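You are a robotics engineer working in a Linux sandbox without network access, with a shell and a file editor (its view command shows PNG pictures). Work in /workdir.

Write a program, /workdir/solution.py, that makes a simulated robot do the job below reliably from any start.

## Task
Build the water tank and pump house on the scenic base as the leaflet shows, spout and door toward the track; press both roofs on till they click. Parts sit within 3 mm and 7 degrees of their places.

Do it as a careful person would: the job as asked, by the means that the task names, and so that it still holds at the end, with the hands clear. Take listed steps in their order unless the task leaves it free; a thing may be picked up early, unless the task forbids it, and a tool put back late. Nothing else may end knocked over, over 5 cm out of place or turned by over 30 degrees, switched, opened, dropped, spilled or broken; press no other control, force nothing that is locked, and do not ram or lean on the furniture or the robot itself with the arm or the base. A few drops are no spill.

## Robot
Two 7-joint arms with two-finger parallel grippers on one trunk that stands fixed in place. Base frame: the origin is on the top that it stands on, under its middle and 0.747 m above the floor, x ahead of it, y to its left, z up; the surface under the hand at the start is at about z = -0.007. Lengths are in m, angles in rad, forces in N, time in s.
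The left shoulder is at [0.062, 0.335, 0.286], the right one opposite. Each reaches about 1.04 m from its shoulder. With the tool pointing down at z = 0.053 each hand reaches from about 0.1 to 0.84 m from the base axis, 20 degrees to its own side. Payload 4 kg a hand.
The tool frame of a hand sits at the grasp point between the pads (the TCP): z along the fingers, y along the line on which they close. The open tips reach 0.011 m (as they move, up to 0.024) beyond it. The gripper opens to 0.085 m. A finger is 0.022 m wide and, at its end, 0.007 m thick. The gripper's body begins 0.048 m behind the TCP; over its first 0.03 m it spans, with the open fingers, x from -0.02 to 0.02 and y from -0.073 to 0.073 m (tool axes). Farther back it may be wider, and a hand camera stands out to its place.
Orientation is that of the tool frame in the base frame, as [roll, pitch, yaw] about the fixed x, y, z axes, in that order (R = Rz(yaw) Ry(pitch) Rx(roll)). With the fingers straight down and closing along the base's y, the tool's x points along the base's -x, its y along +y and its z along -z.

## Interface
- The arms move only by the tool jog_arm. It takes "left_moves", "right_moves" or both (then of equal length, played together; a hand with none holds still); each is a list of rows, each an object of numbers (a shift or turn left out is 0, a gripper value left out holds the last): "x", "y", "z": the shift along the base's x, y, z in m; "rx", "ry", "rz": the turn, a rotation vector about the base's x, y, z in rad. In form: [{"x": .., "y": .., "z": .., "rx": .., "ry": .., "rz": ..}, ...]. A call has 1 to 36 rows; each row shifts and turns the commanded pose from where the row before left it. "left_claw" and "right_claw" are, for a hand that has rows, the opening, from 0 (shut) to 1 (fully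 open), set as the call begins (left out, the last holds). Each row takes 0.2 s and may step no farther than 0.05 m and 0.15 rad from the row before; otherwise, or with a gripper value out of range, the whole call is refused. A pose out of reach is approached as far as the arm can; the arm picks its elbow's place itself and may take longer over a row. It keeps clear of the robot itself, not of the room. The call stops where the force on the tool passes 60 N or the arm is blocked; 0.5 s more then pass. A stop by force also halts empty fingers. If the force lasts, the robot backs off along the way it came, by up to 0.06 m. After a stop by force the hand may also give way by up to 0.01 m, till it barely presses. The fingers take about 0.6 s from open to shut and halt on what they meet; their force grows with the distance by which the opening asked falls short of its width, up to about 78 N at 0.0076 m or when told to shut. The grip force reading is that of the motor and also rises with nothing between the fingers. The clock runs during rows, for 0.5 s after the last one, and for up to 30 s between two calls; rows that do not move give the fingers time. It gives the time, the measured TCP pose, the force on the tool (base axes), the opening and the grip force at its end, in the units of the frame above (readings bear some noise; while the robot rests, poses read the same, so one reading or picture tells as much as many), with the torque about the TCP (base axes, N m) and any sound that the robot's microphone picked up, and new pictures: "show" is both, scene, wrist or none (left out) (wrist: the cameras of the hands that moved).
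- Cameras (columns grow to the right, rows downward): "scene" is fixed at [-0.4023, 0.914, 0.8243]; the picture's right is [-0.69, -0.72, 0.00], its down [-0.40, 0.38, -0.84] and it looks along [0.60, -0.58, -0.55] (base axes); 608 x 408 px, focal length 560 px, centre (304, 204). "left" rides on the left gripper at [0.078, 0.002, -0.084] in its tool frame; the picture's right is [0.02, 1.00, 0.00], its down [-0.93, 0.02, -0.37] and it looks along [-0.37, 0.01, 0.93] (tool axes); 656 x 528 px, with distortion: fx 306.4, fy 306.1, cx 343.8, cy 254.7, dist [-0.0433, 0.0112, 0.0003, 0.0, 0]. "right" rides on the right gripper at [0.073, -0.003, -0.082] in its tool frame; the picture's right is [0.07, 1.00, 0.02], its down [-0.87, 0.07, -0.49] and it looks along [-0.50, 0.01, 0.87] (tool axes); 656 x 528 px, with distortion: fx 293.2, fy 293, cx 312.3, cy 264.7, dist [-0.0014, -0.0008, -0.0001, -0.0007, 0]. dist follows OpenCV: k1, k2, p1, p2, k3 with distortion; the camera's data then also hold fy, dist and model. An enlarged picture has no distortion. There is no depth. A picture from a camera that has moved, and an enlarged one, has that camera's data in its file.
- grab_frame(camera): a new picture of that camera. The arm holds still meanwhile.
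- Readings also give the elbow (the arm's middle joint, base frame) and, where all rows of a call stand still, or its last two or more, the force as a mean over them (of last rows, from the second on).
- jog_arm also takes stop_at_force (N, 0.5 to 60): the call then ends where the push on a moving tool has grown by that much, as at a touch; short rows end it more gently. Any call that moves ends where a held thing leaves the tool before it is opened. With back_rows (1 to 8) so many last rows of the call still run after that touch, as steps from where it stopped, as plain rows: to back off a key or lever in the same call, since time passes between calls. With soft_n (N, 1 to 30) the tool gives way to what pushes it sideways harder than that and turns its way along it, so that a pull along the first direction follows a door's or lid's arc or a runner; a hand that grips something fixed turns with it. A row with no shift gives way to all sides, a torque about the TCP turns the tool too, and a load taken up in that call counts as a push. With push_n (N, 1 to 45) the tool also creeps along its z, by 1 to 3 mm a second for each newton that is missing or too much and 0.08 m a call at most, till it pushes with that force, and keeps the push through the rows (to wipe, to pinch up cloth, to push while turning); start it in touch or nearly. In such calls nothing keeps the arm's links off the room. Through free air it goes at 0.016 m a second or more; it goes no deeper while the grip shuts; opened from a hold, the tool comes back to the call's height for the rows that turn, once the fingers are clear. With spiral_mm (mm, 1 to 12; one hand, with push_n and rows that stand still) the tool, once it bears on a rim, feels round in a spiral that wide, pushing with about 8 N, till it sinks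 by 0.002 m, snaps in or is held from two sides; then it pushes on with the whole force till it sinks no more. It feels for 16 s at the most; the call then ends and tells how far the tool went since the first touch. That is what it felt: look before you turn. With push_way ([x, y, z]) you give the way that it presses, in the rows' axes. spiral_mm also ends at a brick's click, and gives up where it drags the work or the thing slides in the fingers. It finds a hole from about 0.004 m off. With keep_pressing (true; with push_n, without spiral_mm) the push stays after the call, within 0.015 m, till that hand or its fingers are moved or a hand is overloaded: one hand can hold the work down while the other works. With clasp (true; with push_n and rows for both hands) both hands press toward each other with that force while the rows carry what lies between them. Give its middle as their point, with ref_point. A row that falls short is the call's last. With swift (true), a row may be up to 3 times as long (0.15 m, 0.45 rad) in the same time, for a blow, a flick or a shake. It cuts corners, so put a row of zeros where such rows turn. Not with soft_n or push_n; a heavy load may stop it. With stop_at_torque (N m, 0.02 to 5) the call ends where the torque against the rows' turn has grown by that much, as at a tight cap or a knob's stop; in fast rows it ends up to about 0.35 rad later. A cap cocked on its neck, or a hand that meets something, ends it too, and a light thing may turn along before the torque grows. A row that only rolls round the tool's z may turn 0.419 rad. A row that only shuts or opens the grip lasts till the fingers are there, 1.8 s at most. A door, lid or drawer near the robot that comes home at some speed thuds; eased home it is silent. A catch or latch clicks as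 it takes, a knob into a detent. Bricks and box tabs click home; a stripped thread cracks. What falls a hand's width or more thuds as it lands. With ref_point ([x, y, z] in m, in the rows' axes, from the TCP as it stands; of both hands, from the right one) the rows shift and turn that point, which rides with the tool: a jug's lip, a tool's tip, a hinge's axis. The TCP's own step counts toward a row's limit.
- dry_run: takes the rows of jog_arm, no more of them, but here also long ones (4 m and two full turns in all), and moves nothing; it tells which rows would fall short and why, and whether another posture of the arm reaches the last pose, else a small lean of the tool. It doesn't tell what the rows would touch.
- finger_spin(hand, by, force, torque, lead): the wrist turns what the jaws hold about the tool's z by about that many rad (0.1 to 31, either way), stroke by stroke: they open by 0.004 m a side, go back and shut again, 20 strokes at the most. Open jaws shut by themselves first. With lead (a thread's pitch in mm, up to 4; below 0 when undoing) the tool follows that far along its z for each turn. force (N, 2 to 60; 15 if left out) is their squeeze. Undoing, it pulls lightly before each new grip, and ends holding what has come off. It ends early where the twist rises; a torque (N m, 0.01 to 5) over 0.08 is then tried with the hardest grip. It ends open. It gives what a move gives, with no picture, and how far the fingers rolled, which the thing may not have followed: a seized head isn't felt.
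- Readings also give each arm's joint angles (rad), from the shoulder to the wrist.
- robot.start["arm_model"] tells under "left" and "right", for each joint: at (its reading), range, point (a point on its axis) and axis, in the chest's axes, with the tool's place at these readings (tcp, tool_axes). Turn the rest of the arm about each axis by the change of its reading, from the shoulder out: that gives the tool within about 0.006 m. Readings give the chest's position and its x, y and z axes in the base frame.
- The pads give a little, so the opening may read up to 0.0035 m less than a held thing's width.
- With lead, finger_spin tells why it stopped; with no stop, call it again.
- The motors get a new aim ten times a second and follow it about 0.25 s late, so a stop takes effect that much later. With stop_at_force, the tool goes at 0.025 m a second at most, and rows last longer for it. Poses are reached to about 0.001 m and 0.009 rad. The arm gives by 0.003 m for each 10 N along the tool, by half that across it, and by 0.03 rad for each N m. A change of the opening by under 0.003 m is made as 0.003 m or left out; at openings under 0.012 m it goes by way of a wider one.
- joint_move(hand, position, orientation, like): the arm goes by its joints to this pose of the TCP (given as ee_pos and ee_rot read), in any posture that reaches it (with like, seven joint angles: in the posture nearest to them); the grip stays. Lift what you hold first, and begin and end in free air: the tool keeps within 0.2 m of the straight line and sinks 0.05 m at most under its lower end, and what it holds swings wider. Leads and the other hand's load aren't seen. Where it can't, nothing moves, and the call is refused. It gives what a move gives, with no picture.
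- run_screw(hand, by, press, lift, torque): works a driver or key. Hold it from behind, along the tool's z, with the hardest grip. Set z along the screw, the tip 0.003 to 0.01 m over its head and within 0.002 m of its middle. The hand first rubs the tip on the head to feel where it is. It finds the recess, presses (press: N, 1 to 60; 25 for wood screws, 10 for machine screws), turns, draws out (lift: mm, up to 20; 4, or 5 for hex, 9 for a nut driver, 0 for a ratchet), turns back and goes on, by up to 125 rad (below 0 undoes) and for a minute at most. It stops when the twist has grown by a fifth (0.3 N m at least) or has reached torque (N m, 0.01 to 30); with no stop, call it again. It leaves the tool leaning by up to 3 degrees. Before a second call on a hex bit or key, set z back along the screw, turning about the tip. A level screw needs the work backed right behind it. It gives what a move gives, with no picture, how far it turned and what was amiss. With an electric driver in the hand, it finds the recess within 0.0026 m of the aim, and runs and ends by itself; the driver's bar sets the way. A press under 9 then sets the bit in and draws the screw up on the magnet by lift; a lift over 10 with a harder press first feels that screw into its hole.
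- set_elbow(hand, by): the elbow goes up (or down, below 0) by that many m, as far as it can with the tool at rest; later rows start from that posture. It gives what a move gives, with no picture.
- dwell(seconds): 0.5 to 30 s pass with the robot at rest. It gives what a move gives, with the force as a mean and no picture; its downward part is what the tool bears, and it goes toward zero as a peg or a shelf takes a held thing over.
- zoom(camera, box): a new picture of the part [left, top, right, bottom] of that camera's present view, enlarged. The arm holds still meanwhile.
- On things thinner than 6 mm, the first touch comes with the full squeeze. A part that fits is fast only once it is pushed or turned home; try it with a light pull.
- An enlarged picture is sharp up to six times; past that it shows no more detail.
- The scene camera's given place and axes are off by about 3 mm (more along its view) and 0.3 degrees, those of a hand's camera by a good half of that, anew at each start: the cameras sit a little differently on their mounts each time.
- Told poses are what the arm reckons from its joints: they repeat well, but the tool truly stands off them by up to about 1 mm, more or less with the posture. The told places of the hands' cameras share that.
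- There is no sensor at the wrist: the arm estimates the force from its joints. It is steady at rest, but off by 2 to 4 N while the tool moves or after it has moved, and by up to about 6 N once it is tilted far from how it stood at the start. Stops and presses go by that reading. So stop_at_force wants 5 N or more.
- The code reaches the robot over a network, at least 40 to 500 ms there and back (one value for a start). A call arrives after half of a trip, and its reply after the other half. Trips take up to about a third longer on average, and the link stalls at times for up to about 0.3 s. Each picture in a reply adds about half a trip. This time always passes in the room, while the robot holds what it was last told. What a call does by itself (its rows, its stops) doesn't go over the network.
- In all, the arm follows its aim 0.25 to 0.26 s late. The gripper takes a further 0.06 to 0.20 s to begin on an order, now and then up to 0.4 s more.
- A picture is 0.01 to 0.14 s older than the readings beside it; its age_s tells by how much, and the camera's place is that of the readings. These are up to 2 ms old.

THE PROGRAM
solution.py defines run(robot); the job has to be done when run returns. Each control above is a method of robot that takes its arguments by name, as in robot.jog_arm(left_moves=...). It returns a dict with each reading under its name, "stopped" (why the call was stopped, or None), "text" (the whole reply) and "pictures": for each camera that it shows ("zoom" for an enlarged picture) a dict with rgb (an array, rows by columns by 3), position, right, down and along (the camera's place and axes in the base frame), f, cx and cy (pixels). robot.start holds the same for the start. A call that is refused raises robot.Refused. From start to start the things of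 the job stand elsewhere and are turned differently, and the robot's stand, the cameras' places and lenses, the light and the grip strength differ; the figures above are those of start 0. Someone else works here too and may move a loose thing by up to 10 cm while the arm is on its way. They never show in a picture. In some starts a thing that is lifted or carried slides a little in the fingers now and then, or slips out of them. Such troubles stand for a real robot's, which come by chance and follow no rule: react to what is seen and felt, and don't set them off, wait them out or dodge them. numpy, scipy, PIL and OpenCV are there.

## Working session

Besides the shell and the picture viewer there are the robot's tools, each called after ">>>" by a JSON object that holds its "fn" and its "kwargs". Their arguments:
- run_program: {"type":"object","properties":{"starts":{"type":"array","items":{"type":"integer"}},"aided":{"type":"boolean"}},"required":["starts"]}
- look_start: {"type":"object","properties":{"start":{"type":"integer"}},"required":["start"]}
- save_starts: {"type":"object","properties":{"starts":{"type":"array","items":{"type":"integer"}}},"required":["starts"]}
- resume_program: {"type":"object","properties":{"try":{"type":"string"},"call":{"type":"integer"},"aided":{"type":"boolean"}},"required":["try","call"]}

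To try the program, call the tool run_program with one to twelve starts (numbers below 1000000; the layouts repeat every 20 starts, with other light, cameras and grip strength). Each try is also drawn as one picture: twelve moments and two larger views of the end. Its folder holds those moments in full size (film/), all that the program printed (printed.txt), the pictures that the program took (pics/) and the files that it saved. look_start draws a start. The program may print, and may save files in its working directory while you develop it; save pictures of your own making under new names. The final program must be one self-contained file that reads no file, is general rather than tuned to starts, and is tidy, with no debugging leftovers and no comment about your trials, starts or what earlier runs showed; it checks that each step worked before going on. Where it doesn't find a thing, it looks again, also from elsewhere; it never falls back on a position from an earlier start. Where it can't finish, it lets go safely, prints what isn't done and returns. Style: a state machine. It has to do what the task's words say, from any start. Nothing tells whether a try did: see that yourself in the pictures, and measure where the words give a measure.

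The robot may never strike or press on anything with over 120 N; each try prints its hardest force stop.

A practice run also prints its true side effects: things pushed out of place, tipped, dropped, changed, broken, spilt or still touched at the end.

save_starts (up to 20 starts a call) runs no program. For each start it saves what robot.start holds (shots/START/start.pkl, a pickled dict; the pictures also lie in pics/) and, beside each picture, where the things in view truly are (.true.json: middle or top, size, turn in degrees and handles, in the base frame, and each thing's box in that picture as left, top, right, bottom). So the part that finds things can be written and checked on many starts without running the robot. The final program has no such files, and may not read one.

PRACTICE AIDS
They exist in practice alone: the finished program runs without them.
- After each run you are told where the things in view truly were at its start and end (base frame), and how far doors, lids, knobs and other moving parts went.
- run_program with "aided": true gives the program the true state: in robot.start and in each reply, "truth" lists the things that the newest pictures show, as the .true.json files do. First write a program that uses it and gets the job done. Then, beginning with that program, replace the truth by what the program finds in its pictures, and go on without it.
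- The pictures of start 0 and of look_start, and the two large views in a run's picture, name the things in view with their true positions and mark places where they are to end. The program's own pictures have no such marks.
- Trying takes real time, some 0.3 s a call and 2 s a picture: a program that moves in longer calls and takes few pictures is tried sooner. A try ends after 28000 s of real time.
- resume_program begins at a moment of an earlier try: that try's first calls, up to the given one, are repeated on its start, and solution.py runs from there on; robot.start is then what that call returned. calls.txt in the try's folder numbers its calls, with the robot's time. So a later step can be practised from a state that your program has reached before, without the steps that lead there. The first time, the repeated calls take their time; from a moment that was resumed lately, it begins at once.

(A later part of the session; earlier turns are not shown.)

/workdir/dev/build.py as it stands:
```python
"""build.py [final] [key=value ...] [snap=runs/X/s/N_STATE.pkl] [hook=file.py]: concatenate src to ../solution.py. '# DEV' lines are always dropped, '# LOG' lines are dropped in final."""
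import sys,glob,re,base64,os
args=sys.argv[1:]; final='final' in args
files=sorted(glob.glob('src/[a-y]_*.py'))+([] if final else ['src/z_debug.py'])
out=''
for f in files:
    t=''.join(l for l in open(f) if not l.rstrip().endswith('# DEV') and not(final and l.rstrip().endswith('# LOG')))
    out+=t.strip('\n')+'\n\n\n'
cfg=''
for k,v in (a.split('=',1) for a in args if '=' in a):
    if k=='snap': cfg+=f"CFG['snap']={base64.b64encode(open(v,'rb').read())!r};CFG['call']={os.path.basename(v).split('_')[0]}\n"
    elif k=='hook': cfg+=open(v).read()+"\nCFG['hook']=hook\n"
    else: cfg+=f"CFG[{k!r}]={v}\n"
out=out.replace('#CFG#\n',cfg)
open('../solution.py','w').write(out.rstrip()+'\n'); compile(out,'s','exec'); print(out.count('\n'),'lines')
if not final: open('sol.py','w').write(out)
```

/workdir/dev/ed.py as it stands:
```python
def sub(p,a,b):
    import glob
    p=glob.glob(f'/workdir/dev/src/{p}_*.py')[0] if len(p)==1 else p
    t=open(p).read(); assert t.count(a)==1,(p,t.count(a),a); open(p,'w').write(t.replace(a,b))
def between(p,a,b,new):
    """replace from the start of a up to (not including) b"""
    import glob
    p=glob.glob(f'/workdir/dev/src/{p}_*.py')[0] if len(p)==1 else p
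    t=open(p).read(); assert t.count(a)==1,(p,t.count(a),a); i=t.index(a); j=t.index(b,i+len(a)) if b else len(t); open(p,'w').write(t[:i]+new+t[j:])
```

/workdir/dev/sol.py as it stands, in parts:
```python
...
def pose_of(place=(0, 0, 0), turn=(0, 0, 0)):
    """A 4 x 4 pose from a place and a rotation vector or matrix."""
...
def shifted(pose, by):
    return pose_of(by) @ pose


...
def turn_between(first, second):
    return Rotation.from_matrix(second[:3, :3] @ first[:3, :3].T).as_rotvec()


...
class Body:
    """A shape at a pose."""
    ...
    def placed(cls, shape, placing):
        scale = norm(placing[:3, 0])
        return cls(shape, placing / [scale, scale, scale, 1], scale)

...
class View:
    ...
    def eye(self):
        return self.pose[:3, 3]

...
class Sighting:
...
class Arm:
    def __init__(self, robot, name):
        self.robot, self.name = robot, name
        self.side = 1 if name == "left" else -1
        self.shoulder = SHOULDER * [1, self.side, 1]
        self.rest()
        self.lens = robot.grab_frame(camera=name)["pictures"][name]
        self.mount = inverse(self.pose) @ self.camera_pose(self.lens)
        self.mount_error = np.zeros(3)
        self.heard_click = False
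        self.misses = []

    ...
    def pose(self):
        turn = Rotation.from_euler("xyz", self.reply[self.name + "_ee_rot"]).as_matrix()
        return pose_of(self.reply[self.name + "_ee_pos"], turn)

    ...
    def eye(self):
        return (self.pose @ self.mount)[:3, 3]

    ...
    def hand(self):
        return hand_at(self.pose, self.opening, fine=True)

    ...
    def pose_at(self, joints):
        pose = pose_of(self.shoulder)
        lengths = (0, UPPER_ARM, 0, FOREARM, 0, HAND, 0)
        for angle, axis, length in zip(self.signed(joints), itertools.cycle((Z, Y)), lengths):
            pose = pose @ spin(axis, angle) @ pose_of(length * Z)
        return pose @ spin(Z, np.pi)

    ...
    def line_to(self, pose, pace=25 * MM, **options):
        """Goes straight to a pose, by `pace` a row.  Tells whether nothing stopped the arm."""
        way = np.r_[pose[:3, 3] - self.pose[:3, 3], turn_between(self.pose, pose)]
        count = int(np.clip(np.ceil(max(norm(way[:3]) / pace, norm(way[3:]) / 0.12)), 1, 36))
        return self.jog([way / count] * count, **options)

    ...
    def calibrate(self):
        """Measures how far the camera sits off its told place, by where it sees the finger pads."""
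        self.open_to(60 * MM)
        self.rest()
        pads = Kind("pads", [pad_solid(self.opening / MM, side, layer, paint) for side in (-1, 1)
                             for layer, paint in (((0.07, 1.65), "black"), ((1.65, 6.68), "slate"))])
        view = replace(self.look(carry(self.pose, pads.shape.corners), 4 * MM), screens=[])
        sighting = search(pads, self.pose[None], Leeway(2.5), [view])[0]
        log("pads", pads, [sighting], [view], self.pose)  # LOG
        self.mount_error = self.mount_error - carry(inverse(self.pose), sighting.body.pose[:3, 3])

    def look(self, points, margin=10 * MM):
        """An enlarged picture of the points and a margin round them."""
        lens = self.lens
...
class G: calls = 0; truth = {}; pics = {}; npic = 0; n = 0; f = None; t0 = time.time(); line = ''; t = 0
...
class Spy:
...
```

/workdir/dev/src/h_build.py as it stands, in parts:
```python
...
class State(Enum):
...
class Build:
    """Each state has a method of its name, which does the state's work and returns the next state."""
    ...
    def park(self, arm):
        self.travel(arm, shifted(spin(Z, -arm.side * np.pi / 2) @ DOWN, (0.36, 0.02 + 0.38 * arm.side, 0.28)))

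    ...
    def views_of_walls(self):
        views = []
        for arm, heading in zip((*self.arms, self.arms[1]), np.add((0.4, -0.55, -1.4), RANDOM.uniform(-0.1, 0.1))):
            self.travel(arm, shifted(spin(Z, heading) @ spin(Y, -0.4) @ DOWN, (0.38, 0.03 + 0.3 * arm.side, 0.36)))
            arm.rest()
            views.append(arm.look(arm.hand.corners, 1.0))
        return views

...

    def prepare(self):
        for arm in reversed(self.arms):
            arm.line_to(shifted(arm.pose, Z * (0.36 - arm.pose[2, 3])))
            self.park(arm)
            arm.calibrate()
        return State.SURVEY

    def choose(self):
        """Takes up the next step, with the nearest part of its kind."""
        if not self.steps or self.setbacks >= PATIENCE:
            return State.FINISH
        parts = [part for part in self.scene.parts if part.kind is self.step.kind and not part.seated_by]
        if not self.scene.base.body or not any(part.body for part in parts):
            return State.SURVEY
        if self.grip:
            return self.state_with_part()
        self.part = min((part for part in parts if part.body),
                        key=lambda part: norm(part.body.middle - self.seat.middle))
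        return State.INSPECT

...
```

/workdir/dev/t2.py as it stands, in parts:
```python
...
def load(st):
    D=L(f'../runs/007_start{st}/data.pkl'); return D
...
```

```bash
cd /workdir; cat dev/src/f_scene.py; cat dev/mock.py; cat dev/snapload.py
```

```text
from src.e_arm import *  # DEV


# ---------------------------------------------------------------------------------------------
# The leaflet's steps, and what is known of the things on the table
# ---------------------------------------------------------------------------------------------

@dataclass(eq=False)
class Step:
    """A part goes `depth` mm deep into its seat, till its foot is at `place` on another thing."""
    kind: Kind
    on: Kind
    place: tuple
    depth: float = 0.0
    turn: float = 0.0
    clicks: bool = False


SITES = (Step(TOWER_SITE, BASE, (*TOWER, 0)), Step(HOUSE_SITE, BASE, (*HOUSE, 0)))
STEPS = (
    Step(CASING, TOWER_SITE, (0, 0, 0), 7),
    Step(FRAME, TOWER_SITE, (-22, 0, 0), 7),
    Step(FRAME, TOWER_SITE, (22, 0, 0), 7),
    Step(PLATFORM, TOWER_SITE, (0, 0, 47), 5),
    Step(TANK, PLATFORM, (0, 0, 8.4), 4),
    Step(ROUND_ROOF, TANK, (0, 0, 42), 6, clicks=True),
    Step(LADDER, TOWER_SITE, (38.3, 0, 0), 7),
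    Step(DOOR_WALL, HOUSE_SITE, (0, -18.5, 0), 36),
    Step(BACK_WALL, HOUSE_SITE, (0, 18.5, 0), 36),
    Step(END_WALL, HOUSE_SITE, (-24.5, 0, 0), 36, turn=np.pi / 2),
    Step(END_WALL, HOUSE_SITE, (24.5, 0, 0), 36, turn=np.pi / 2),
    Step(GABLED_ROOF, HOUSE_SITE, (0, 0, 31.2), 5, clicks=True),
    Step(CHIMNEY, GABLED_ROOF, (0, 0, 20.7), 5),
)


def step_under(step):
    return next(other for other in SITES + STEPS if other.kind is step.on)


FAINT, FAIR, CLEAR = 0.36, 0.48, 0.6
UNSEEN = Sighting(None, 0.0)
PATCHES, PATCH_HALF = np.array([(0.33, y, 0.0) for y in (0.0, 0.3, -0.3)]), 0.21
TABLE_HEIGHT = -0.007
UNSEEN_WALLS = ((X, 0.6), (-Y, 0.5))
TRUNK = Body(Shape([box((-100, 130), 120, (0, 160)), lathe([(45, 0), (45, 800)], sides=12)]
                   + [solid for y in (-330, 330) for solid in (rod((60, y, 0), (60, y, 350), (55, 55), sides=12),
                                                               box((-10, 130), (y - 70, y + 70), (-10, 5)))],
                   8 * MM, 10 * MM), np.eye(4))
UNSEEN_BACK = Body(Shape([box((500, 800), 600, (0, 280))], 10 * MM, 15 * MM), np.eye(4))


def find_walls(views):
    """The room's walls behind and to the right, as (direction, distance), by where the green table top ends."""
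    tones = [cv2.blur(view.tones, (3, 3)) for view in views]

    def edge(heading, nearest):
        distances, lengths = nearest + np.arange(0, 0.4, 5 * MM), 0
        points = carry(spin(Z, heading), grid(distances, np.arange(-0.8, 0.8, 10 * MM), [TABLE_HEIGHT]))
        for view, image in zip(views, tones):
            red = sample(image, view.project(points).reshape(len(distances), -1, 2))[..., 0]
            red[~view.sees(points).reshape(red.shape)] = np.nan
            lengths += ((red[4:] - red[:-4] > 0.05) & (red[:-4] < 0.02)).sum(1) * 10 * MM
        lengths = ndimage.uniform_filter(lengths, 3)
        return lengths.max(), (carry(spin(Z, heading), X), distances[2 + lengths.argmax()] - 15 * MM)

    corners = [zip(edge(heading, 0.58), edge(heading - np.pi / 2, 0.41)) for heading in np.arange(-0.5, 0.5, 0.01)]
    lengths, walls = max(map(tuple, corners), key=lambda corner: np.prod(corner[0]))
    note(f"walls {np.array(lengths) * 100} {[(np.round(d[1], 2).item(), np.round(x, 3).item()) for d, x in walls]}")  # LOG
    return walls if min(lengths) > 0.15 else UNSEEN_WALLS


class Obstacles:
    """Bodies to keep clear of, on a table between walls."""

    def __init__(self, bodies, table=-1.0, walls=()):
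        self.bodies, self.table, self.walls = bodies, table, walls
        self.clouds = [body.cloud for body in bodies]

    def clearance(self, body, limit):
        """How far a body is from the nearest of them, up to a limit."""
        corners, shape = body.corners, body.shape
        gaps = [limit, corners[:, 2].min() - self.table]
        gaps += [distance - (corners @ direction).max() for direction, distance in self.walls]
        low, high = shape.corners.min(0) - limit, shape.corners.max(0) + limit
        for other, cloud in zip(self.bodies, self.clouds):
            outer = body.inward(other.corners)
            if (outer.max(0) > low).all() and (outer.min(0) < high).all():
                points = body.inward(cloud)
                points = points[((points > low) & (points < high)).all(1)]
                gaps.append(shape.gap(points).min(initial=1) * body.scale)
        return min(gaps)

    def hidden_share(self, eye, points):
        return np.any([body.hides(eye, points) for body in self.bodies], 0).mean()


@dataclass(eq=False)
class Thing:
    """A thing on the table.  While it has no body, it is sought, first of all near `last_seen`."""
    kind: Kind
    body: Body = None
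    last_seen: np.ndarray = None
    seated_by: Step = None

    def lose(self):
        self.body, self.last_seen = None, self.body.middle


class Scene:
    def __init__(self):
        self.base, self.leaflet = Thing(BASE), Thing(LEAFLET)
        self.boards = [Thing(kind) for kind in BOARDS]
        self.parts = sorted((Thing(step.kind) for step in STEPS), key=lambda part: -part.kind.shape.area)
        self.things = [self.base, self.leaflet, *self.boards, *self.parts]
        self.scale, self.table, self.walls = None, TABLE_HEIGHT, UNSEEN_WALLS
        self.bare_base = []

    def bodies(self, *but):
        return [thing.body for thing in self.things if thing.body and thing not in but]

    def obstacles(self, *but, hands=()):
        unseen = [] if self.leaflet.body else [UNSEEN_BACK]
        return Obstacles([TRUNK, *unseen, *self.bodies(*but), *hands], self.table, self.walls)

    def seat(self, step):
        """The step's part as it is to stand."""
        under = self.base.body if step.on is BASE else self.seat(step_under(step))
        place = pose_of(np.multiply(step.place, MM * self.scale), step.turn * Z)
        return Body(step.kind.shape, under.pose @ place, self.scale)

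    def put(self, thing, body):
        """Notes where a thing is.  What is seated on the base goes with it."""
        thing.body = body
        if self.scale is None:
            self.scale, self.table = body.scale, body.corners[:, 2].min()
        for part in self.parts:
            if part.seated_by and self.base.body:
                part.body = self.seat(part.seated_by)

    def ground(self, points):
        """The height of the table, board or base under each point."""
        heights = np.full(points.shape[:-1], self.table)
        for body in self.bodies(self.leaflet, *self.parts):
            slab = body.shape.solids[0].corners.max(0)
            heights[(abs(body.inward(points)[..., :2]) < slab[:2] - 2 * MM).all(-1)] = body.outward(slab)[2]
        return heights

    def patches_for(self, thing):
        """The numbers of the table's patches, in the order in which a thing is likely to lie in them."""
        order = [step.kind for step in STEPS]
        board = self.boards[order.index(thing.kind) > order.index(LADDER)] if thing in self.parts else thing
        if thing.last_seen is not None:
            likely = thing.last_seen
        elif board.body:
            likely = board.body.middle
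        else:
            likely = PATCHES[[self.base, *self.boards].index(board)]
        return np.argsort(norm(PATCHES - likely))

    def sight(self, thing, guesses, leeway, views, blanks=()):
        """The best sighting of a thing from some guessed placings."""
        extras = (blanks, self.ground) if thing in self.parts else ()
        sightings = search(thing.kind, np.reshape(guesses, (-1, 4, 4)), leeway, views, self.bodies(thing), *extras)
        log("sight", thing.kind, sightings, views, guesses, leeway, self.bodies(thing))  # LOG
        return sightings[0] if sightings else Sighting(thing.body, 0.0)

    def find_parts(self, views_of):
        """Seeks the lost parts.  Those that do not show clearly get a second try when the others are known."""
        first = {part.kind: self.find(part, views_of, CLEAR) for part in self.parts if not part.body}
        for part in sorted(self.parts, key=lambda part: -first.get(part.kind, UNSEEN).quality):
            if not part.body:
                self.find(part, views_of, FAINT, first.get(part.kind, UNSEEN))

    def find(self, thing, views_of, least=FAINT, best=UNSEEN):
        """Seeks a thing patch by patch, and notes the best sighting if it will do.  `views_of` shows a patch."""
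        if best.body and Obstacles(self.bodies(self.base, *self.boards)).clearance(best.body, MM) < -MM:
            best = UNSEEN
        for number in map(int, self.patches_for(thing)):
            sightings = [best, self.seek(thing, PATCHES[number], views_of(number))]
            if number == 0 and thing in self.parts:
                sightings += [self.seek_on_base(thing, views_of(0)), self.seek_at_seat(thing, views_of(0))]
            best = max(sightings, key=lambda sighting: sighting.quality)
            if best.quality > CLEAR:
                break
        if best.quality > least:
            self.put(thing, best.body)
            self.identify(thing, views_of(int(norm(PATCHES - best.body.middle).argmin())))
            if thing is self.base and not self.bare_base:
                self.bare_base = [replace(view, pose=inverse(best.body.pose) @ view.pose, screens=[])
                                  for view in views_of(0)]
        return best

    def seek(self, thing, middle, views):
        """The best sighting of a thing that rests on the table or on a board, in the patch round a middle."""
        places = self.places(middle)
        if thing is self.base:
            leeway = Leeway((30, 30, 1), (0, 0, 0.3)) if self.scale else Leeway((30, 30, 10), (0, 0, 0.3), 0.08)
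            return self.sight(thing, resting_guesses(BASE, self.scale or 1.0, places, views), leeway, views)
        if thing in self.boards:
            guesses = resting_guesses(thing.kind, self.scale, places, views)
            return self.sight(thing, guesses, Leeway((30, 30, 1), (0, 0, 0.3)), views)
        for body in self.bodies(*self.boards, *self.parts):
            places = places[body.gap(places + 2 * MM * Z) > 3 * MM]
        places[:, 2] = self.ground(places)
        if thing.kind is LADDER and self.boards[0].body:
            in_holder = self.boards[0].body.placing @ pose_of(LADDER_HOLDER * MM)
            if (sighting := self.sight(thing, in_holder, Leeway(1, 0.02), views)).quality > FAIR:
                return Sighting(sighting.body, 1.0)
        return self.seek_part(thing, places, views, self.bodies(*self.boards))

    def seek_on_base(self, part, views):
        base = self.base.body
        places = base.outward(RANDOM.uniform(base.shape.corners.min(0), base.shape.corners.max(0), (20000, 3))
                              * [1, 1, 0])
        blanks = [replace(view, pose=base.pose @ view.pose) for view in self.bare_base]
        return self.seek_part(part, places, views, self.bodies(self.base, *self.boards), blanks)

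    def seek_at_seat(self, part, views):
        """A part that fell just over its seat may have stayed on the parts under it."""
        step = STEPS[sum(bool(other.seated_by) for other in self.parts)]
        if part.kind is not step.kind or part.last_seen is None:
            return UNSEEN
        guesses = [shifted(self.seat(step).placing, up * MM * Z) for up in np.linspace(0, step.depth + 4, 4)]
        rough = self.sight(part, guesses, Leeway((8, 8, 3), (0.15, 0.15, 0.3)), views)
        return self.examine(part, rough.body, views) if rough.quality > FAIR else UNSEEN

    def seek_part(self, part, places, views, masks, blanks=()):
        masked = [replace(view, screens=view.screens + masks, slabs=self.bodies(*self.parts)) for view in views]
        sightings = []
        for upright in (True, False):
            guesses = resting_guesses(part.kind, self.scale, places, masked, upright)
            rough = self.sight(part, guesses, Leeway((10, 10, 3), (0.1, 0.1, 0.5)), masked, blanks)
            exact = self.examine(part, rough.body, views) if rough.quality > FAINT else rough
            sightings.append(Sighting(exact.body, min(exact.quality, rough.quality)))
            if sightings[-1].quality > CLEAR:
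                break
        return max(sightings, key=lambda sighting: sighting.quality)

    def seek_leaflet(self, views):
        behind = self.base.body.pose @ pose_of((0, 0.2, -20 * MM * self.scale))
        return self.sight(self.leaflet, behind, Leeway((50, 50, 1), (0, 0, 0.2)), views)

    def places(self, middle, count=60000):
        return np.c_[middle[:2] + RANDOM.uniform(-PATCH_HALF, PATCH_HALF, (count, 2)), np.full(count, self.table)]

    def examine(self, part, body, views):
        """The sighting of a part that lies about where a body does, in whichever way round."""
        sights = np.unique(np.round([unit(view.eye - body.middle) for view in views], 2), axis=0)
        nearer = [shifted(body.placing, by * MM * sight) for sight in sights for by in (-8, -4, 3, 6, 9, 12)]
        sighting = self.sight(part, [*lookalikes(body), *nearer], Leeway(3, 0.06), views)
        if part.kind.mark and sighting.quality > FAINT:
            marked = turned_to_mark(part.kind.mark, sighting.body, views).body
            sighting = self.sight(part, marked.placing, Leeway(2, 0.04), views)
        return sighting

    def identify(self, thing, views):
        """Tries a wall as each kind of wall, and renames it if need be.  Tells whether its name was right."""
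        if thing.kind not in WALLS:
            return True
        loose, middle = [part for part in self.parts if part.kind in WALLS and not part.seated_by], 17.8 * MM * Z
        guesses = np.array([thing.body.placing @ pose_of(middle + shift * MM, turn * np.pi / 2 * Y) @ pose_of(-middle)
                            for shift in grid((-6, 0, 6), [0], (-6, 0, 6)) for turn in range(4)])
        fits = [(sighting.quality + 0.02 * (kind is thing.kind), kind, sighting.body)
                for kind in WALLS if any(part.kind is kind for part in loose)
                for sighting in search(kind, guesses, Leeway(3, 0.06), views, self.bodies(thing), (), self.ground)]
        _, kind, body = max(fits, key=lambda entry: entry[0], default=(0, thing.kind, thing.body))
        wr(f"  identify {thing.kind.name} {[(k.name[0], round(float(q), 2)) for q, k, _ in fits]}")  # LOG
        if kind is thing.kind:
            return True
        namesakes = [part for part in loose if part.kind is kind]
        for part in [part for part in namesakes if not part.body] or namesakes:
            part.body = None
        part.kind, thing.kind, thing.body = thing.kind, kind, body
        return False

    def follow(self, thing, views):
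        """Brings a thing's place up to date.  Tells whether it was still about there."""
        turn = 2 * MM / thing.body.radius
        sighting = self.sight(thing, thing.body.placing, Leeway((3, 3, 0.7), (0, 0, turn)), views)
        if sighting.quality > FAINT:
            self.put(thing, sighting.body)
        return sighting.quality > FAINT

    def refresh(self, views, part):
        """Follows the loose things round a part, and loses those that are gone.  Tells whether all were there."""
        around = [thing for thing in self.things if thing.body and not thing.seated_by
                  and thing not in (self.leaflet, part)
                  and norm(thing.body.middle - part.body.middle) < 0.12 + thing.body.radius]
        for thing in around:
            points, others = thing.body.spread(30), self.bodies(thing)
            showing = [view for view in views if view.sees(points, others).mean() > 0.7]
            if showing and not self.follow(thing, showing):
                thing.lose()
        return all(thing.body for thing in around)

    def register(self, step, views):
        """Shifts the base to where the first view shows the step's seat, and the other views to agree."""
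        under = self.seat(step_under(step))
        others = [part.body for part in self.parts if part.body and part.kind is not step.on]
        found = [search(step.on, under.placing[None], Leeway((2, 2, 0.6)), [view], others)[0] for view in views]
        for view, each in zip(views, found):  # LOG
            log("register", step.on, [each], [view], under.placing, Leeway((2, 2, 0.6)), others)  # LOG
        if min(sighting.quality for sighting in found) < FAINT:
            return False
        shifts = [sighting.body.middle - under.middle for sighting in found]
        self.put(self.base, self.base.body.at(shifted(self.base.body.pose, shifts[0])))
        for view, shift in zip(views, shifts):
            view.pose = shifted(view.pose, shifts[0] - shift)
        return True
"""Logic test: fake vision and a robot that goes where it is told."""
import sys,pickle,json,glob,os,numpy as np
import sol; from sol import *
SC=json.load(open('scales.json'))
def truth_bodies(st):
    T={}
    for f in glob.glob(f'/workdir/shots/{st}/pics/*.true.json'):
        for t in json.load(open(f))['things']: T[t['name'],tuple(t['centre'])]=t
    out=[]
    for t in T.values():
        k=ALLK[TN.get(t['name'],t['name'])];s=1 if k is LEAFLET else SC[st];P=spin(Z,np.radians(t['yaw']))
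        P[:3,3]=t['centre']-P[:3,:3]@(k.shape.corners.min(0)+k.shape.corners.max(0))/2*s;out.append((k,Body(k.shape,P,s)))
    return out
class R:
    class Refused(Exception):pass
    def __init__(s,st): s.start=pickle.load(open(f'/workdir/shots/{st}/start.pkl','rb')); s.s={k:v for k,v in s.start.items() if k not in('pictures','arm_model')}
    def dwell(s,seconds): return dict(s.s)
    def grab_frame(s,camera): return {'pictures':s.start['pictures']}
    def zoom(s,camera,box):
        a=s.b.arms[camera=='right'];C=a.pose@a.mount
        return {'pictures':{'zoom':dict(s.start['pictures'][camera],position=C[:3,3],right=C[:3,0],down=C[:3,1],along=C[:3,2])}}
    def joint_move(s,hand,position,orientation,like): s.s.update({hand+'_ee_pos':position,hand+'_ee_rot':orientation,hand+'_joint angles':like});return dict(s.s)
    def jog_arm(s,**k):
        h='left' if 'left_moves' in k else 'right';a=s.b.arms[h=='right'];P=a.pose
        for r in k[h+'_moves']: P=pose_of(P[:3,3]+[r['x'],r['y'],r['z']],pose_of(turn=[r['rx'],r['ry'],r['rz']])[:3,:3]@P[:3,:3])
        s.s[h+'_ee_pos']=P[:3,3];s.s[h+'_ee_rot']=Rotation.from_matrix(P[:3,:3]).as_euler('xyz')
        if a.posture(P) is not None: s.s[h+'_joint angles']=a.posture(P)
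        else:
            j=next((j for j in(a.posture(P@spin(Z,q)) for q in(.7,-.7)) if j is not None),None)
            if j is None: print('jog to no posture',P[:3,3]*1e3)
            else: s.s[h+'_joint angles']=j
        if h+'_claw' in k:
            w=k[h+'_claw']*.085;fr=sys._getframe(4)
            if fr.f_code.co_name=='grasp' and w<fr.f_locals['grip'].width: w=fr.f_locals['grip'].width
            s.s[h+'_width']=w
        return dict(s.s,text='',**({'heard':'snap'} if k.get('stop_at_force',0)>15 else {}))
def mock(st,alter=None):
    tb=truth_bodies(st);r=R(st);b=r.b=Build(Spy(r))
    if alter: alter(tb)
    def seek(self,thing,*a):
        for e in tb:
            if e[0] is thing.kind: tb.remove(e);return Sighting(e[1],.8)
        return Sighting(None,0)
    Scene.seek=Scene.seek_on_base=Scene.seek_at_seat=seek;Scene.seek_leaflet=lambda s,v:seek(s,s.leaflet);Scene.examine=lambda self,p,body,v:Sighting(body,.8)
    B=next(b for k,b in tb if k is BASE);n,e=B.pose[:3,1],B.pose[:3,0];sol.find_walls=lambda v:((n,n@B.middle+.335),(e,e@B.middle+.575))
    sol.search=lambda kind,g,*a,**k:[Sighting(Body.placed(kind.shape,g[0]),.8)]
    b.run()
if __name__=='__main__':
    os.makedirs('/tmp/mock/m',exist_ok=True);os.makedirs('/tmp/mock/s',exist_ok=True);os.chdir('/tmp/mock');G.f=open('log.txt','w')
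    import io,contextlib,collections
    for st in map(int,sys.argv[1:]):
        t=time.time();o=io.StringIO();G.f=open(f'log{st}.txt','w')
        with contextlib.redirect_stdout(o):
            try: mock(st)
            except KeyboardInterrupt: print('STOP')
        print(st,'%.0fs'%(time.time()-t),len(truth_bodies(st)),'; '.join(f'{n}x {l}'.replace('1x The water tank and the pump house are built.','OK') for l,n in collections.Counter(o.getvalue().splitlines()).items()),[l[4:-1] for l in open(f'log{st}.txt') if l[:7] in('  # l c','  # r c') and float(l[7:].split()[0])>5],flush=True)
from mock import *
def load(run,snap):
    st=int(run.split('start')[1])%20;r=R(st);b=r.b=Build(Spy(r));z=pickle.load(open(f'/workdir/runs/{run}/s/{snap}.pkl','rb'));state=restore(b,z)
    for a,e in zip(b.arms,z['arms']): a.mount=e[1];a.reply=e[2];r.s.update({k:v for k,v in e[2].items() if k.startswith(a.name)})
    return b,state
```

```bash
cd /workdir; ls shots | tr '\n' ' '; cat > /tmp/sp.py <<'E'
import pickle,glob,numpy as np
A=[]
for f in sorted(glob.glob('/workdir/shots/*/start.pkl')):
    s=pickle.load(open(f,'rb'));A.append(np.r_[s['left_ee_pos'],s['right_ee_pos'],s['left_ee_rot'],s['right_ee_rot']])
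A=np.array(A);np.set_printoptions(precision=3,suppress=True,linewidth=150)
print(len(A));print(A.min(0));print(A.max(0));print(np.abs(A[:,6:]).min(0))
E
dev/py /tmp/sp.py; grep -h -m1 " jog r" runs/01*/log.txt | awk '{print $0}' | cut -c1-70 | head -50
```

```text
0 1 10 11 12 13 14 15 16 17 18 19 2 3 4 5 6 7 8 9 20
[ 0.403  0.188  0.236  0.365 -0.172  0.25  -3.142  0.    -3.142 -3.142 -0.002 -3.142]
[ 0.515  0.467  0.348  0.45  -0.002  0.344  3.142  0.002  3.142  3.142  0.002  3.142]
[3.138 0.    3.138 3.14  0.    3.139]
    5 jog r [ 0.   0.  63.4]  -> [372.7 -46.8 360.1] F[-0.2  0.7 -1.4]
    5 jog r [ 0.   0.  55.2]  -> [371.4 -55.3 360.4] F[0.  0.5 0.1] w8
    5 jog r [ 0.   0.  88.5]  -> [ 433.9 -153.3  359.9] F[ 0.4  0.  -1
    5 jog r [ 0.   0.  34.6]  -> [374.5 -28.7 360.2] F[ 1.2 -0.2 -2.6]
    5 jog r [ 0.   0.  88.5]  -> [ 434.2 -153.5  360.6] F[ 0.7  0.3 -1
    5 jog r [ 0.   0.  36.8]  -> [376.1  -1.8 361.1] F[ 1.4 -0.2 -1.3]
    5 jog r [ 0.  0. 63.]  -> [ 444.7 -114.9  360.3] F[ 0.2 -0.2 -0.3]
    5 jog r [ 0.  0. 27.]  -> [372.9 -54.9 360.3] F[ 1.6 -0.2  1.2] w8
    5 jog r [ 0.   0.  42.7]  -> [375.6 -21.  360.6] F[-0.4  0.8  0.2]
    5 jog r [ 0.   0.  63.4]  -> [372.6 -46.8 360.1] F[-0.3  0.7 -1.5]
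    5 jog r [ 0.   0.  92.1]  -> [ 437.4 -140.2  360.1] F[ 1.5  0.2 -1
    5 jog r [  0.    0.  101.4]  -> [ 439.7 -134.4  360.1] F[0.2 0.1 0
    5 jog r [ 0.   0.  55.3]  -> [ 426.2 -172.9  360. ] F[ 1.2  0.7 -2
    5 jog r [ 0.   0.  85.7]  -> [449.7 -95.6 360.1] F[-1.8 -1.3 -0.7]
    5 jog r [ 0.   0.  36.8]  -> [376.   -1.9 360.1] F[ 1.5 -0.2 -0.9]
    12 jog r [  0.    0.  110.2]  -> [ 437.7 -138.7  360.2] F[-0.3 -0.
    12 jog r [ 0.   0.  42.8]  -> [372.1 -55.7 360. ] F[ 0.8  1.4 -0.3
    12 jog r [ 0.   0.  92.1]  -> [ 437.9 -140.6  360.3] F[ 1.3  0.4 -
    12 jog r [ 0.   0.  32.9]  -> [ 431.8 -158.2  360.3] F[-0.6  0.5  
    12 jog r [ 0.   0.  16.5]  -> [365.1 -90.9 360.1] F[-0.6  0.   0.4
    12 jog r [ 0.   0.  43.8]  -> [372.6 -49.6 361. ] F[0.  0.  0.2] w
    12 jog r [ 0.   0.  67.6]  -> [ 429.8 -161.7  360.9] F[-0.6 -1.4 -
    12 jog r [ 0.   0.  85.7]  -> [449.8 -95.6 360.1] F[-0.7 -0.9  0.2
    12 jog r [  0.    0.  103.3]  -> [ 440.6 -129.5  360.3] F[ 2.2 -0.
    12 jog r [ 0.  0. 63.]  -> [ 444.2 -115.5  360.4] F[-0.7 -1.   0.9
    5 jog r [ 0.   0.  22.8]  -> [374.  -43.6 360.2] F[1.2 1.4 2. ] w8
    5 jog r [  0.    0.  110.2]  -> [ 437.5 -138.6  360.2] F[ 0.8 -1.5
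    5 jog r [ 0.   0.  42.8]  -> [372.  -55.7 360.3] F[ 1.4  1.2 -1. ]
    5 jog r [ 0.   0.  32.9]  -> [ 431.9 -158.   359.7] F[ 0.1 -1.3  0
    5 jog r [ 0.   0.  16.5]  -> [365.4 -90.9 360.4] F[-0.3 -0.1 -0.3]
    5 jog r [ 0.   0.  43.8]  -> [372.6 -49.4 360.6] F[-0.5  0.2  0.4]
    5 jog r [ 0.   0.  67.6]  -> [ 430.2 -162.   360.7] F[-0.7  0.2  0
    5 jog r [  0.    0.  103.3]  -> [ 440.8 -129.6  360.5] F[ 1.   0.4
    5 jog r [  0.    0.  110.2]  -> [ 437.5 -138.6  360.2] F[ 0.8 -1.5
    5 jog r [ 0.   0.  74.4]  -> [375.9 -19.7 360.1] F[ 2.1 -1.4 -2. ]
    5 jog r [  0.    0.  110.5]  -> [ 500.9 -210.4  359.9] F[0.2 0.3 0
    5 jog r [ 0.   0.  28.2]  -> [ 440.2 -131.8  360.3] F[-0.3 -0.1  0
    5 jog r [ 0.  0. 63.]  -> [ 441.6 -128.9  360.4] F[-1.6  0.6  0.1]
    5 jog r [ 0.   0.  67.6]  -> [ 430.2 -162.   360.7] F[-0.7  0.2  0
    5 jog r [ 0.  0. 14.]  -> [373.  -49.8 360.3] F[-1.1  0.9 -0.8] w8
    5 jog r [ 0.   0.  29.9]  -> [372.  -56.7 360.3] F[-0.1  0.8 -1.2]
    5 jog r [ 0.   0.  58.2]  -> [449.8 -94.3 360.2] F[-1.1 -0.6  0.7]
    5 jog r [ 0.   0.  74.4]  -> [375.9 -19.7 360.1] F[ 2.1 -1.4 -2. ]
    5 jog r [ 0.   0.  13.6]  -> [376.  -10.  360.2] F[-1.8  1.3 -1. ]
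    5 jog r [  0.    0.  110.5]  -> [ 500.8 -210.8  360.4] F[-0.6  0.9
    5 jog r [ 0.   0.  79.6]  -> [375.  -28.8 360.3] F[ 1.7 -0.1 -0.9]
    5 jog r [ 0.   0.  34.4]  -> [374.1 -38.3 360.5] F[ 0.7 -0.1 -1.1]
    5 jog r [ 0.   0.  52.4]  -> [450.  -92.6 359.9] F[ 1.5 -0.5 -1.3]
    5 jog r [ 0.   0.  53.7]  -> [449.3 -94.7 360.1] F[ 0.7 -0.4 -1.4]
    5 jog r [ 0.   0.  63.9]  -> [ 447.8 -102.9  360.1] F[-1.1  2.4  0
```

```bash
cd /workdir; python dev/odd.py '017_*' | cut -c1-220 | head -70; cat dev/odd.py
```

```text
017_start200
017_start201
   pipe casing | l c1.3 w18+12 z36 o2 t15 | short 5.1 | spiral 0.1 | check q0.82 [ 0.1 -0.2  0.1] 0.5
   CHECK m190 house footings 0.46
   chimney | r c0.1 w13+12 z11 o0 t0 | short 3.1 | spiral -0.1 | check q0.76 [-0.1 -0.   0. ] 2.3
017_start202
   timber frame | l c3.4 w5+12 z40 o24 t15 | short 5.3 | spiral -0.3 | check q0.73 [-0.5  0.   0. ] 0.5
   REFUSED joint_move it found no way there; nothing moved
   REFUSED joint_move it found no way there; nothing moved
   REFUSED joint_move it found no way there; nothing moved
   end wall | r c1.1 w4+12 z24 o0 t0 | short 35.3 | spiral -0.1 | check q0.73 [ 0.2  0.4 -0. ] 0.8
   chimney | r c0.0 w13+12 z11 o0 t0 | short 3.7 | spiral 0.4 | check q0.76 [-0.4  0.1  0. ] 0.6
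017_start204
   end wall | r c8.1 w4+12 z31 o6 t30 | short 1.6 | check q0.69 [-0.2  0.1  0.1] 0.9
   TAKE m198 chimney 0.06
017_start206
   two-window wall | r c0.1 w4+12 z24 o0 t0 | short 35.3 | spiral -0.2 | check q0.79 [-0.1  0.3  0.1] 1.0
   chimney | r c0.1 w13+12 z11 o0 t0 | short 3.2 | spiral -0.3 | check q0.79 [0.2 0.1 0. ] 0.7
017_start209
   pipe casing | l c3.3 w18+12 z37 o4 t30 | l c11.5 w18+5 z4 o7 t90 HANDOVER | short 0.1 | check q0.86 [ 0.3 -0.3  0. ] 0.5
   round roof | l c0.1 w14+12 z19 o0 t0 | short 0.2 | press 15.0 -0.7 | check q0.71 [-0.  -0.  -1.8] 1.7
   two-window wall | r c0.1 w4+12 z24 o0 t0 | short 33.2 | spiral -0.4 | check q0.74 [-0.1  0.3  0.1] 0.6
   end wall | r c7.9 w4+12 z24 o2 t15 | short -0.5 | check q0.57 [ 0.2  0.2 -0.1] 0.7
   end wall | r c7.7 w4+12 z24 o2 t15 | short -0.2 | check q0.78 [0.1 0.3 0.1] 0.7
   chimney | r c0.2 w13+12 z11 o0 t0 | short 3.2 | spiral 3.1 | short -0.3 | check q0.76 [ 0.1 -0.2  0.1] 0.8
017_start211
017_start213
   pipe casing | l c0.0 w18+12 z36 o0 t0 | short 5.1 | spiral 0.1 | check q0.87 [ 0.  -0.1  0.2] 0.4
   end wall | r c7.7 w4+12 z24 o2 t15 | short 33.3 | spiral -0.1 | check q0.74 [-0.3  0.1  0. ] 1.1
   end wall | r c7.7 w4+12 z24 o2 t15 | short 0.0 | check q0.73 [-0.1  0.5  0.1] 0.4
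"""odd.py GLOB: oddities in logs"""
import sys,glob,re
for r in sorted(glob.glob('/workdir/runs/'+sys.argv[1])):
    out=[];st=''
    for l in open(r+'/log.txt'):
        if l[0].isupper() and l[:3]!='SUM': st=l.split()[0]
        if l[:3]=='SUM':
            c=[float(x) for x in re.findall(r' [lr] c([\d.]+)',l)];q=re.search(r'check q(\S+) \[(.*)\] (\S+)',l)
            if 'spiral' in l or max(c,default=0)>7 or float(q[1])<.55 or float(q[3])>2.5 or max(abs(float(x)) for x in q[2].split())>1.2 or l.count('press')>3: out.append(re.sub(r' \| (walls|miss)[^|]*(?= \|)','',l[4:-1]))
        x=re.match(r'  (m\d+) (sight|register) (.*) g\d+ p\S+ q=(\S+)',l)
        if x and st not in('SURVEY','INSPECT') and float(x[4])<.47: out.append(f'{st} {x[1]} {x[3]} {x[4]}')
        if 'leant' in l or 'REFUSED' in l: out.append(l.strip()[:170])
    print(r[14:],*out,sep='\n   ')
```

>>> {"fn": "save_starts", "kwargs": {"starts": [300,321,342,363,384,405,426,447,468,489,510,531,552,573,594,615,636,657,678,699]}}

```text
shots/300: start.pkl, pics/000_scene.true.json, pics/000_right.true.json, pics/000_left.true.json
shots/321: start.pkl, pics/000_scene.true.json, pics/000_right.true.json, pics/000_left.true.json
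shots/342: start.pkl, pics/000_scene.true.json, pics/000_right.true.json, pics/000_left.true.json
shots/363: start.pkl, pics/000_scene.true.json, pics/000_right.true.json, pics/000_left.true.json
shots/384: start.pkl, pics/000_scene.true.json, pics/000_right.true.json, pics/000_left.true.json
shots/405: start.pkl, pics/000_scene.true.json, pics/000_right.true.json, pics/000_left.true.json
shots/426: start.pkl, pics/000_scene.true.json, pics/000_right.true.json, pics/000_left.true.json
shots/447: start.pkl, pics/000_scene.true.json, pics/000_right.true.json, pics/000_left.true.json
shots/468: start.pkl, pics/000_scene.true.json, pics/000_right.true.json, pics/000_left.true.json
shots/489: start.pkl, pics/000_scene.true.json, pics/000_right.true.json, pics/000_left.true.json
shots/510: start.pkl, pics/000_scene.true.json, pics/000_right.true.json, pics/000_left.true.json
shots/531: start.pkl, pics/000_scene.true.json, pics/000_right.true.json, pics/000_left.true.json
shots/552: start.pkl, pics/000_scene.true.json, pics/000_right.true.json, pics/000_left.true.json
shots/573: start.pkl, pics/000_scene.true.json, pics/000_right.true.json, pics/000_left.true.json
shots/594: start.pkl, pics/000_scene.true.json, pics/000_right.true.json, pics/000_left.true.json
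shots/615: start.pkl, pics/000_scene.true.json, pics/000_right.true.json, pics/000_left.true.json
shots/636: start.pkl, pics/000_scene.true.json, pics/000_right.true.json, pics/000_left.true.json
shots/657: start.pkl, pics/000_scene.true.json, pics/000_right.true.json, pics/000_left.true.json
shots/678: start.pkl, pics/000_scene.true.json, pics/000_right.true.json, pics/000_left.true.json
shots/699: start.pkl, pics/000_scene.true.json, pics/000_right.true.json, pics/000_left.true.json
```

>>> {"fn": "save_starts", "kwargs": {"starts": [900000,900021,900042,900063,900084,900105,900126,900147,900168,900189,900210,900231,900252,900273,900294,900315,900336,900357,900378,900399]}}

```text
shots/900000: start.pkl, pics/000_scene.true.json, pics/000_right.true.json, pics/000_left.true.json
shots/900021: start.pkl, pics/000_scene.true.json, pics/000_right.true.json, pics/000_left.true.json
shots/900042: start.pkl, pics/000_scene.true.json, pics/000_right.true.json, pics/000_left.true.json
shots/900063: start.pkl, pics/000_scene.true.json, pics/000_right.true.json, pics/000_left.true.json
shots/900084: start.pkl, pics/000_scene.true.json, pics/000_right.true.json, pics/000_left.true.json
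shots/900105: start.pkl, pics/000_scene.true.json, pics/000_right.true.json, pics/000_left.true.json
shots/900126: start.pkl, pics/000_scene.true.json, pics/000_right.true.json, pics/000_left.true.json
shots/900147: start.pkl, pics/000_scene.true.json, pics/000_right.true.json, pics/000_left.true.json
shots/900168: start.pkl, pics/000_scene.true.json, pics/000_right.true.json, pics/000_left.true.json
shots/900189: start.pkl, pics/000_scene.true.json, pics/000_right.true.json, pics/000_left.true.json
shots/900210: start.pkl, pics/000_scene.true.json, pics/000_right.true.json, pics/000_left.true.json
shots/900231: start.pkl, pics/000_scene.true.json, pics/000_right.true.json, pics/000_left.true.json
shots/900252: start.pkl, pics/000_scene.true.json, pics/000_right.true.json, pics/000_left.true.json
shots/900273: start.pkl, pics/000_scene.true.json, pics/000_right.true.json, pics/000_left.true.json
shots/900294: start.pkl, pics/000_scene.true.json, pics/000_right.true.json, pics/000_left.true.json
shots/900315: start.pkl, pics/000_scene.true.json, pics/000_right.true.json, pics/000_left.true.json
shots/900336: start.pkl, pics/000_scene.true.json, pics/000_right.true.json, pics/000_left.true.json
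shots/900357: start.pkl, pics/000_scene.true.json, pics/000_right.true.json, pics/000_left.true.json
shots/900378: start.pkl, pics/000_scene.true.json, pics/000_right.true.json, pics/000_left.true.json
shots/900399: start.pkl, pics/000_scene.true.json, pics/000_right.true.json, pics/000_left.true.json
```

```bash
cd /workdir; cat > /tmp/sp.py <<'E'
import pickle,glob,numpy as np
np.set_printoptions(precision=2,suppress=True,linewidth=190)
A=[]
for f in sorted(glob.glob('/workdir/shots/*/start.pkl'),key=lambda f:(int(f.split('/')[3])%20,int(f.split('/')[3]))):
    s=pickle.load(open(f,'rb'));A.append(np.r_[s['left_ee_pos'],s['right_ee_pos'],s['left_ee_rot'],s['right_ee_rot']])
    if int(f.split('/')[3])>=20: print(f.split('/')[3],A[-1][:6],np.array(s['left_joint angles']))
A=np.array(A)
print(len(A));print(A.min(0));print(A.max(0));print(np.abs(A[:,6:]).min(0))
E
dev/py /tmp/sp.py
```

```text
300 [ 0.45  0.3   0.28  0.38 -0.03  0.29] [-0.78  0.61 -1.4   1.66  0.61  1.4   2.44]
900000 [ 0.53  0.41  0.26  0.46 -0.03  0.26] [ 0.26  0.49  0.68  1.47 -0.31  1.29 -2.69]
321 [ 0.49  0.39  0.28  0.45 -0.1   0.28] [ 0.51  0.42  0.97  1.57 -0.35  1.34 -2.64]
900021 [ 0.47  0.41  0.34  0.45 -0.09  0.28] [ 0.56  0.38  1.12  1.46 -0.34  1.51 -2.58]
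342 [ 0.48  0.25  0.25  0.45 -0.11  0.31] [-0.47  0.54 -1.01  1.61  0.47  1.26  2.51]
900042 [ 0.41  0.21  0.34  0.43 -0.16  0.34] [-0.22  0.19 -0.66  1.58  0.12  1.41  2.69]
363 [ 0.46  0.3   0.25  0.38 -0.03  0.34] [-0.74  0.58 -1.28  1.72  0.58  1.28  2.47]
900063 [ 0.51  0.37  0.29  0.37 -0.04  0.3 ] [ 0.54  0.46  0.97  1.51 -0.38  1.37 -2.68]
384 [ 0.43  0.17  0.3   0.5  -0.22  0.29] [-0.11  0.3  -0.69  1.6   0.2   1.31  2.54]
900084 [ 0.46  0.29  0.35  0.43 -0.17  0.34] [-0.7   0.47 -1.26  1.46  0.44  1.53  2.6 ]
405 [ 0.45  0.49  0.24  0.37 -0.04  0.31] [ 0.1   0.36  0.66  1.71 -0.24  1.16 -2.51]
900105 [ 0.42  0.34  0.27  0.46 -0.02  0.24] [ 2.09 -0.77  1.4   1.82  0.76  1.5   2.32]
426 [ 0.47  0.28  0.31  0.43 -0.16  0.28] [-0.69  0.56 -1.33  1.55  0.55  1.46  2.48]
900126 [ 0.46  0.28  0.26  0.42 -0.18  0.32] [-0.69  0.6  -1.29  1.67  0.59  1.33  2.44]
447 [ 0.44  0.31  0.33  0.45 -0.07  0.27] [-0.83  0.45 -1.32  1.54  0.44  1.49  2.64]
900147 [ 0.43  0.34  0.33  0.37 -0.05  0.31] [ 2.09 -0.71  1.33  1.67  0.69  1.65  2.38]
468 [ 0.51  0.38  0.3   0.37 -0.04  0.31] [ 0.52  0.49  1.03  1.45 -0.42  1.44 -2.63]
900168 [ 0.47  0.41  0.29  0.37 -0.05  0.32] [ 0.63  0.49  1.29  1.6  -0.48  1.41 -2.44]
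489 [ 0.46  0.4   0.35  0.54 -0.08  0.29] [ 0.35  0.25  0.7   1.5  -0.16  1.45 -2.78]
900189 [ 0.42  0.34  0.32  0.37 -0.03  0.3 ] [ 2.06 -0.69  1.35  1.69  0.67  1.62  2.4 ]
510 [ 0.47  0.27  0.33  0.42 -0.18  0.34] [-0.65  0.52 -1.28  1.48  0.5   1.51  2.52]
900210 [ 0.46  0.28  0.35  0.44 -0.14  0.32] [-0.63  0.41 -1.11  1.45  0.36  1.5   2.68]
531 [ 0.5   0.4   0.31  0.44 -0.13  0.34] [ 0.54  0.45  1.08  1.48 -0.4   1.45 -2.6 ]
900231 [ 0.4   0.23  0.33  0.45 -0.1   0.31] [-0.69  0.67 -1.74  1.64  0.66  1.61  2.09]
552 [ 0.53  0.34  0.27  0.45 -0.12  0.3 ] [ 0.62  0.55  1.08  1.48 -0.49  1.4  -2.67]
900252 [ 0.39  0.24  0.34  0.44 -0.14  0.26] [-0.76  0.33 -1.37  1.62  0.33  1.46  2.5 ]
573 [ 0.41  0.21  0.28  0.44 -0.13  0.28] [-0.59  0.43 -1.28  1.74  0.43  1.3   2.36]
900273 [ 0.4   0.23  0.34  0.44 -0.13  0.24] [-0.31  0.16 -0.7   1.62  0.1   1.39  2.73]
594 [ 0.52  0.46  0.3   0.38 -0.03  0.29] [ 0.29  0.53  0.96  1.39 -0.43  1.45 -2.48]
900294 [ 0.41  0.36  0.33  0.38 -0.01  0.24] [ 1.97 -0.68  1.29  1.71  0.65  1.64  2.44]
615 [ 0.47  0.27  0.24  0.43 -0.15  0.27] [-0.61  0.62 -1.22  1.67  0.61  1.28  2.4 ]
900315 [ 0.49  0.24  0.32  0.44 -0.14  0.26] [-0.34  0.43 -0.84  1.43  0.32  1.42  2.63]
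636 [ 0.48  0.26  0.29  0.37 -0.08  0.34] [-0.43  0.42 -0.87  1.55  0.33  1.33  2.67]
900336 [ 0.5   0.29  0.27  0.54 -0.09  0.24] [-0.65  0.68 -1.3   1.51  0.65  1.45  2.47]
657 [ 0.46  0.29  0.34  0.43 -0.16  0.28] [-0.73  0.48 -1.29  1.48  0.46  1.53  2.58]
900357 [ 0.41  0.2   0.31  0.54 -0.21  0.25] [-0.19  0.24 -0.68  1.63  0.15  1.33  2.63]
678 [ 0.45  0.49  0.26  0.38 -0.02  0.33] [ 0.1   0.35  0.67  1.67 -0.23  1.21 -2.52]
900378 [ 0.44  0.4   0.24  0.45 -0.07  0.25] [ 0.62  0.39  1.1   1.81 -0.38  1.17 -2.54]
699 [ 0.46  0.29  0.29  0.43 -0.16  0.29] [-0.75  0.58 -1.35  1.62  0.57  1.41  2.47]
900399 [ 0.42  0.18  0.32  0.44 -0.13  0.3 ] [-0.11  0.26 -0.64  1.56  0.16  1.37  2.6 ]
60
[ 0.39  0.17  0.24  0.37 -0.22  0.24 -3.14 -0.   -3.14 -3.14 -0.   -3.14]
[ 0.53  0.49  0.35  0.54 -0.    0.34  3.14  0.    3.14  3.14  0.    3.14]
[3.14 0.   3.14 3.14 0.   3.14]
```

```bash
cd /workdir; grep -h " pads " runs/01*/log.txt | sed 's/.*q=//' | cut -d' ' -f1 | sort -n | awk '{a[NR]=$1} END{print NR,a[1],a[2],a[3],a[int(NR/2)],a[NR]}'
cat > /tmp/e.py <<'E'
from ed import *
sub('h','''    def prepare(self):
        for arm in reversed(self.arms):
            arm.line_to(shifted(arm.pose, Z * (0.36 - arm.pose[2, 3])))
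            self.park(arm)
''','''    def prepare(self):
        """Draws the hands up and back from what has not been seen yet, and calibrates their cameras."""
        for arm in self.arms:
            x, _, z = arm.pose[:3, 3]
            arm.line_to(shifted(arm.pose, (min(0.44 - x, 0), 0, 0.36 - z)))
        for arm in reversed(self.arms):
            self.park(arm)
''')
sub('h','''            return State.FINISH
        return State.CHOOSE if all''','''            return State.FINISH
        if not all(arm.calibrated for arm in self.arms):
            return State.PREPARE
        return State.CHOOSE if all''')
sub('e','''        self.mount_error = np.zeros(3)
        self.heard_click = False
''','''        self.mount_error = np.zeros(3)
        self.calibrated = self.heard_click = False
''')
sub('e','''sighting.body.pose[:3, 3])

''','''sighting.body.pose[:3, 3])
        self.calibrated = True

''')
E
cd dev; ./py /tmp/e.py; python build.py limit=6000
cat > prep.py <<'E'
"""PREPARE and the wall views from all saved start poses, with a jog that follows a Jacobian."""
from mock import *
os.chdir('/tmp/mock');G.f=open('log.txt','w')
def ik(a,j,P):
    j=np.array(j,float)
    for _ in range(60):
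        Q=a.pose_at(j);e=np.r_[P[:3,3]-Q[:3,3],turn_between(Q,P)]
        J=np.array([np.r_[(W:=a.pose_at(j+1e-4*d))[:3,3]-Q[:3,3],turn_between(Q,W)]/1e-4 for d in np.eye(7)]).T
        j+=0.3*np.linalg.pinv(J)@e
    return j
class R2(R):
    def jog_arm(s,**k):
        h='left' if 'left_moves' in k else 'right';a=s.b.arms[h=='right'];j=a.joints
        with contextlib.redirect_stdout(io.StringIO()): super().jog_arm(**{x:y for x,y in k.items() if 'claw' not in x})
        s.s[h+'_joint angles']=ik(a,j,pose_of(s.s[h+'_ee_pos'],Rotation.from_euler('xyz',s.s[h+'_ee_rot']).as_matrix()));return dict(s.s,text='')
    def joint_move(s,hand,**k):
        s.n.append((hand[0],round(float(np.abs(np.subtract(k['like'],s.s[hand+'_joint angles'])).max()),1)));return super().joint_move(hand,**k)
import io,contextlib
for st in sorted(map(int,os.listdir('/workdir/shots'))):
    r=R2(st);r.n=[];b=r.b=Build(Spy(r))
    sol.search=lambda kind,g,*a,**k:[Sighting(Body.placed(kind.shape,g[0]),.8)]
    try: b.prepare();n=list(r.n);b.views_of_walls()
    except Setback as e: print(st,'FAIL',e)
    if len(n)>2: print(st,n)
E
./py prep.py
```

```text
106 0.65 0.65 0.65 0.72 0.79
2240 lines
```

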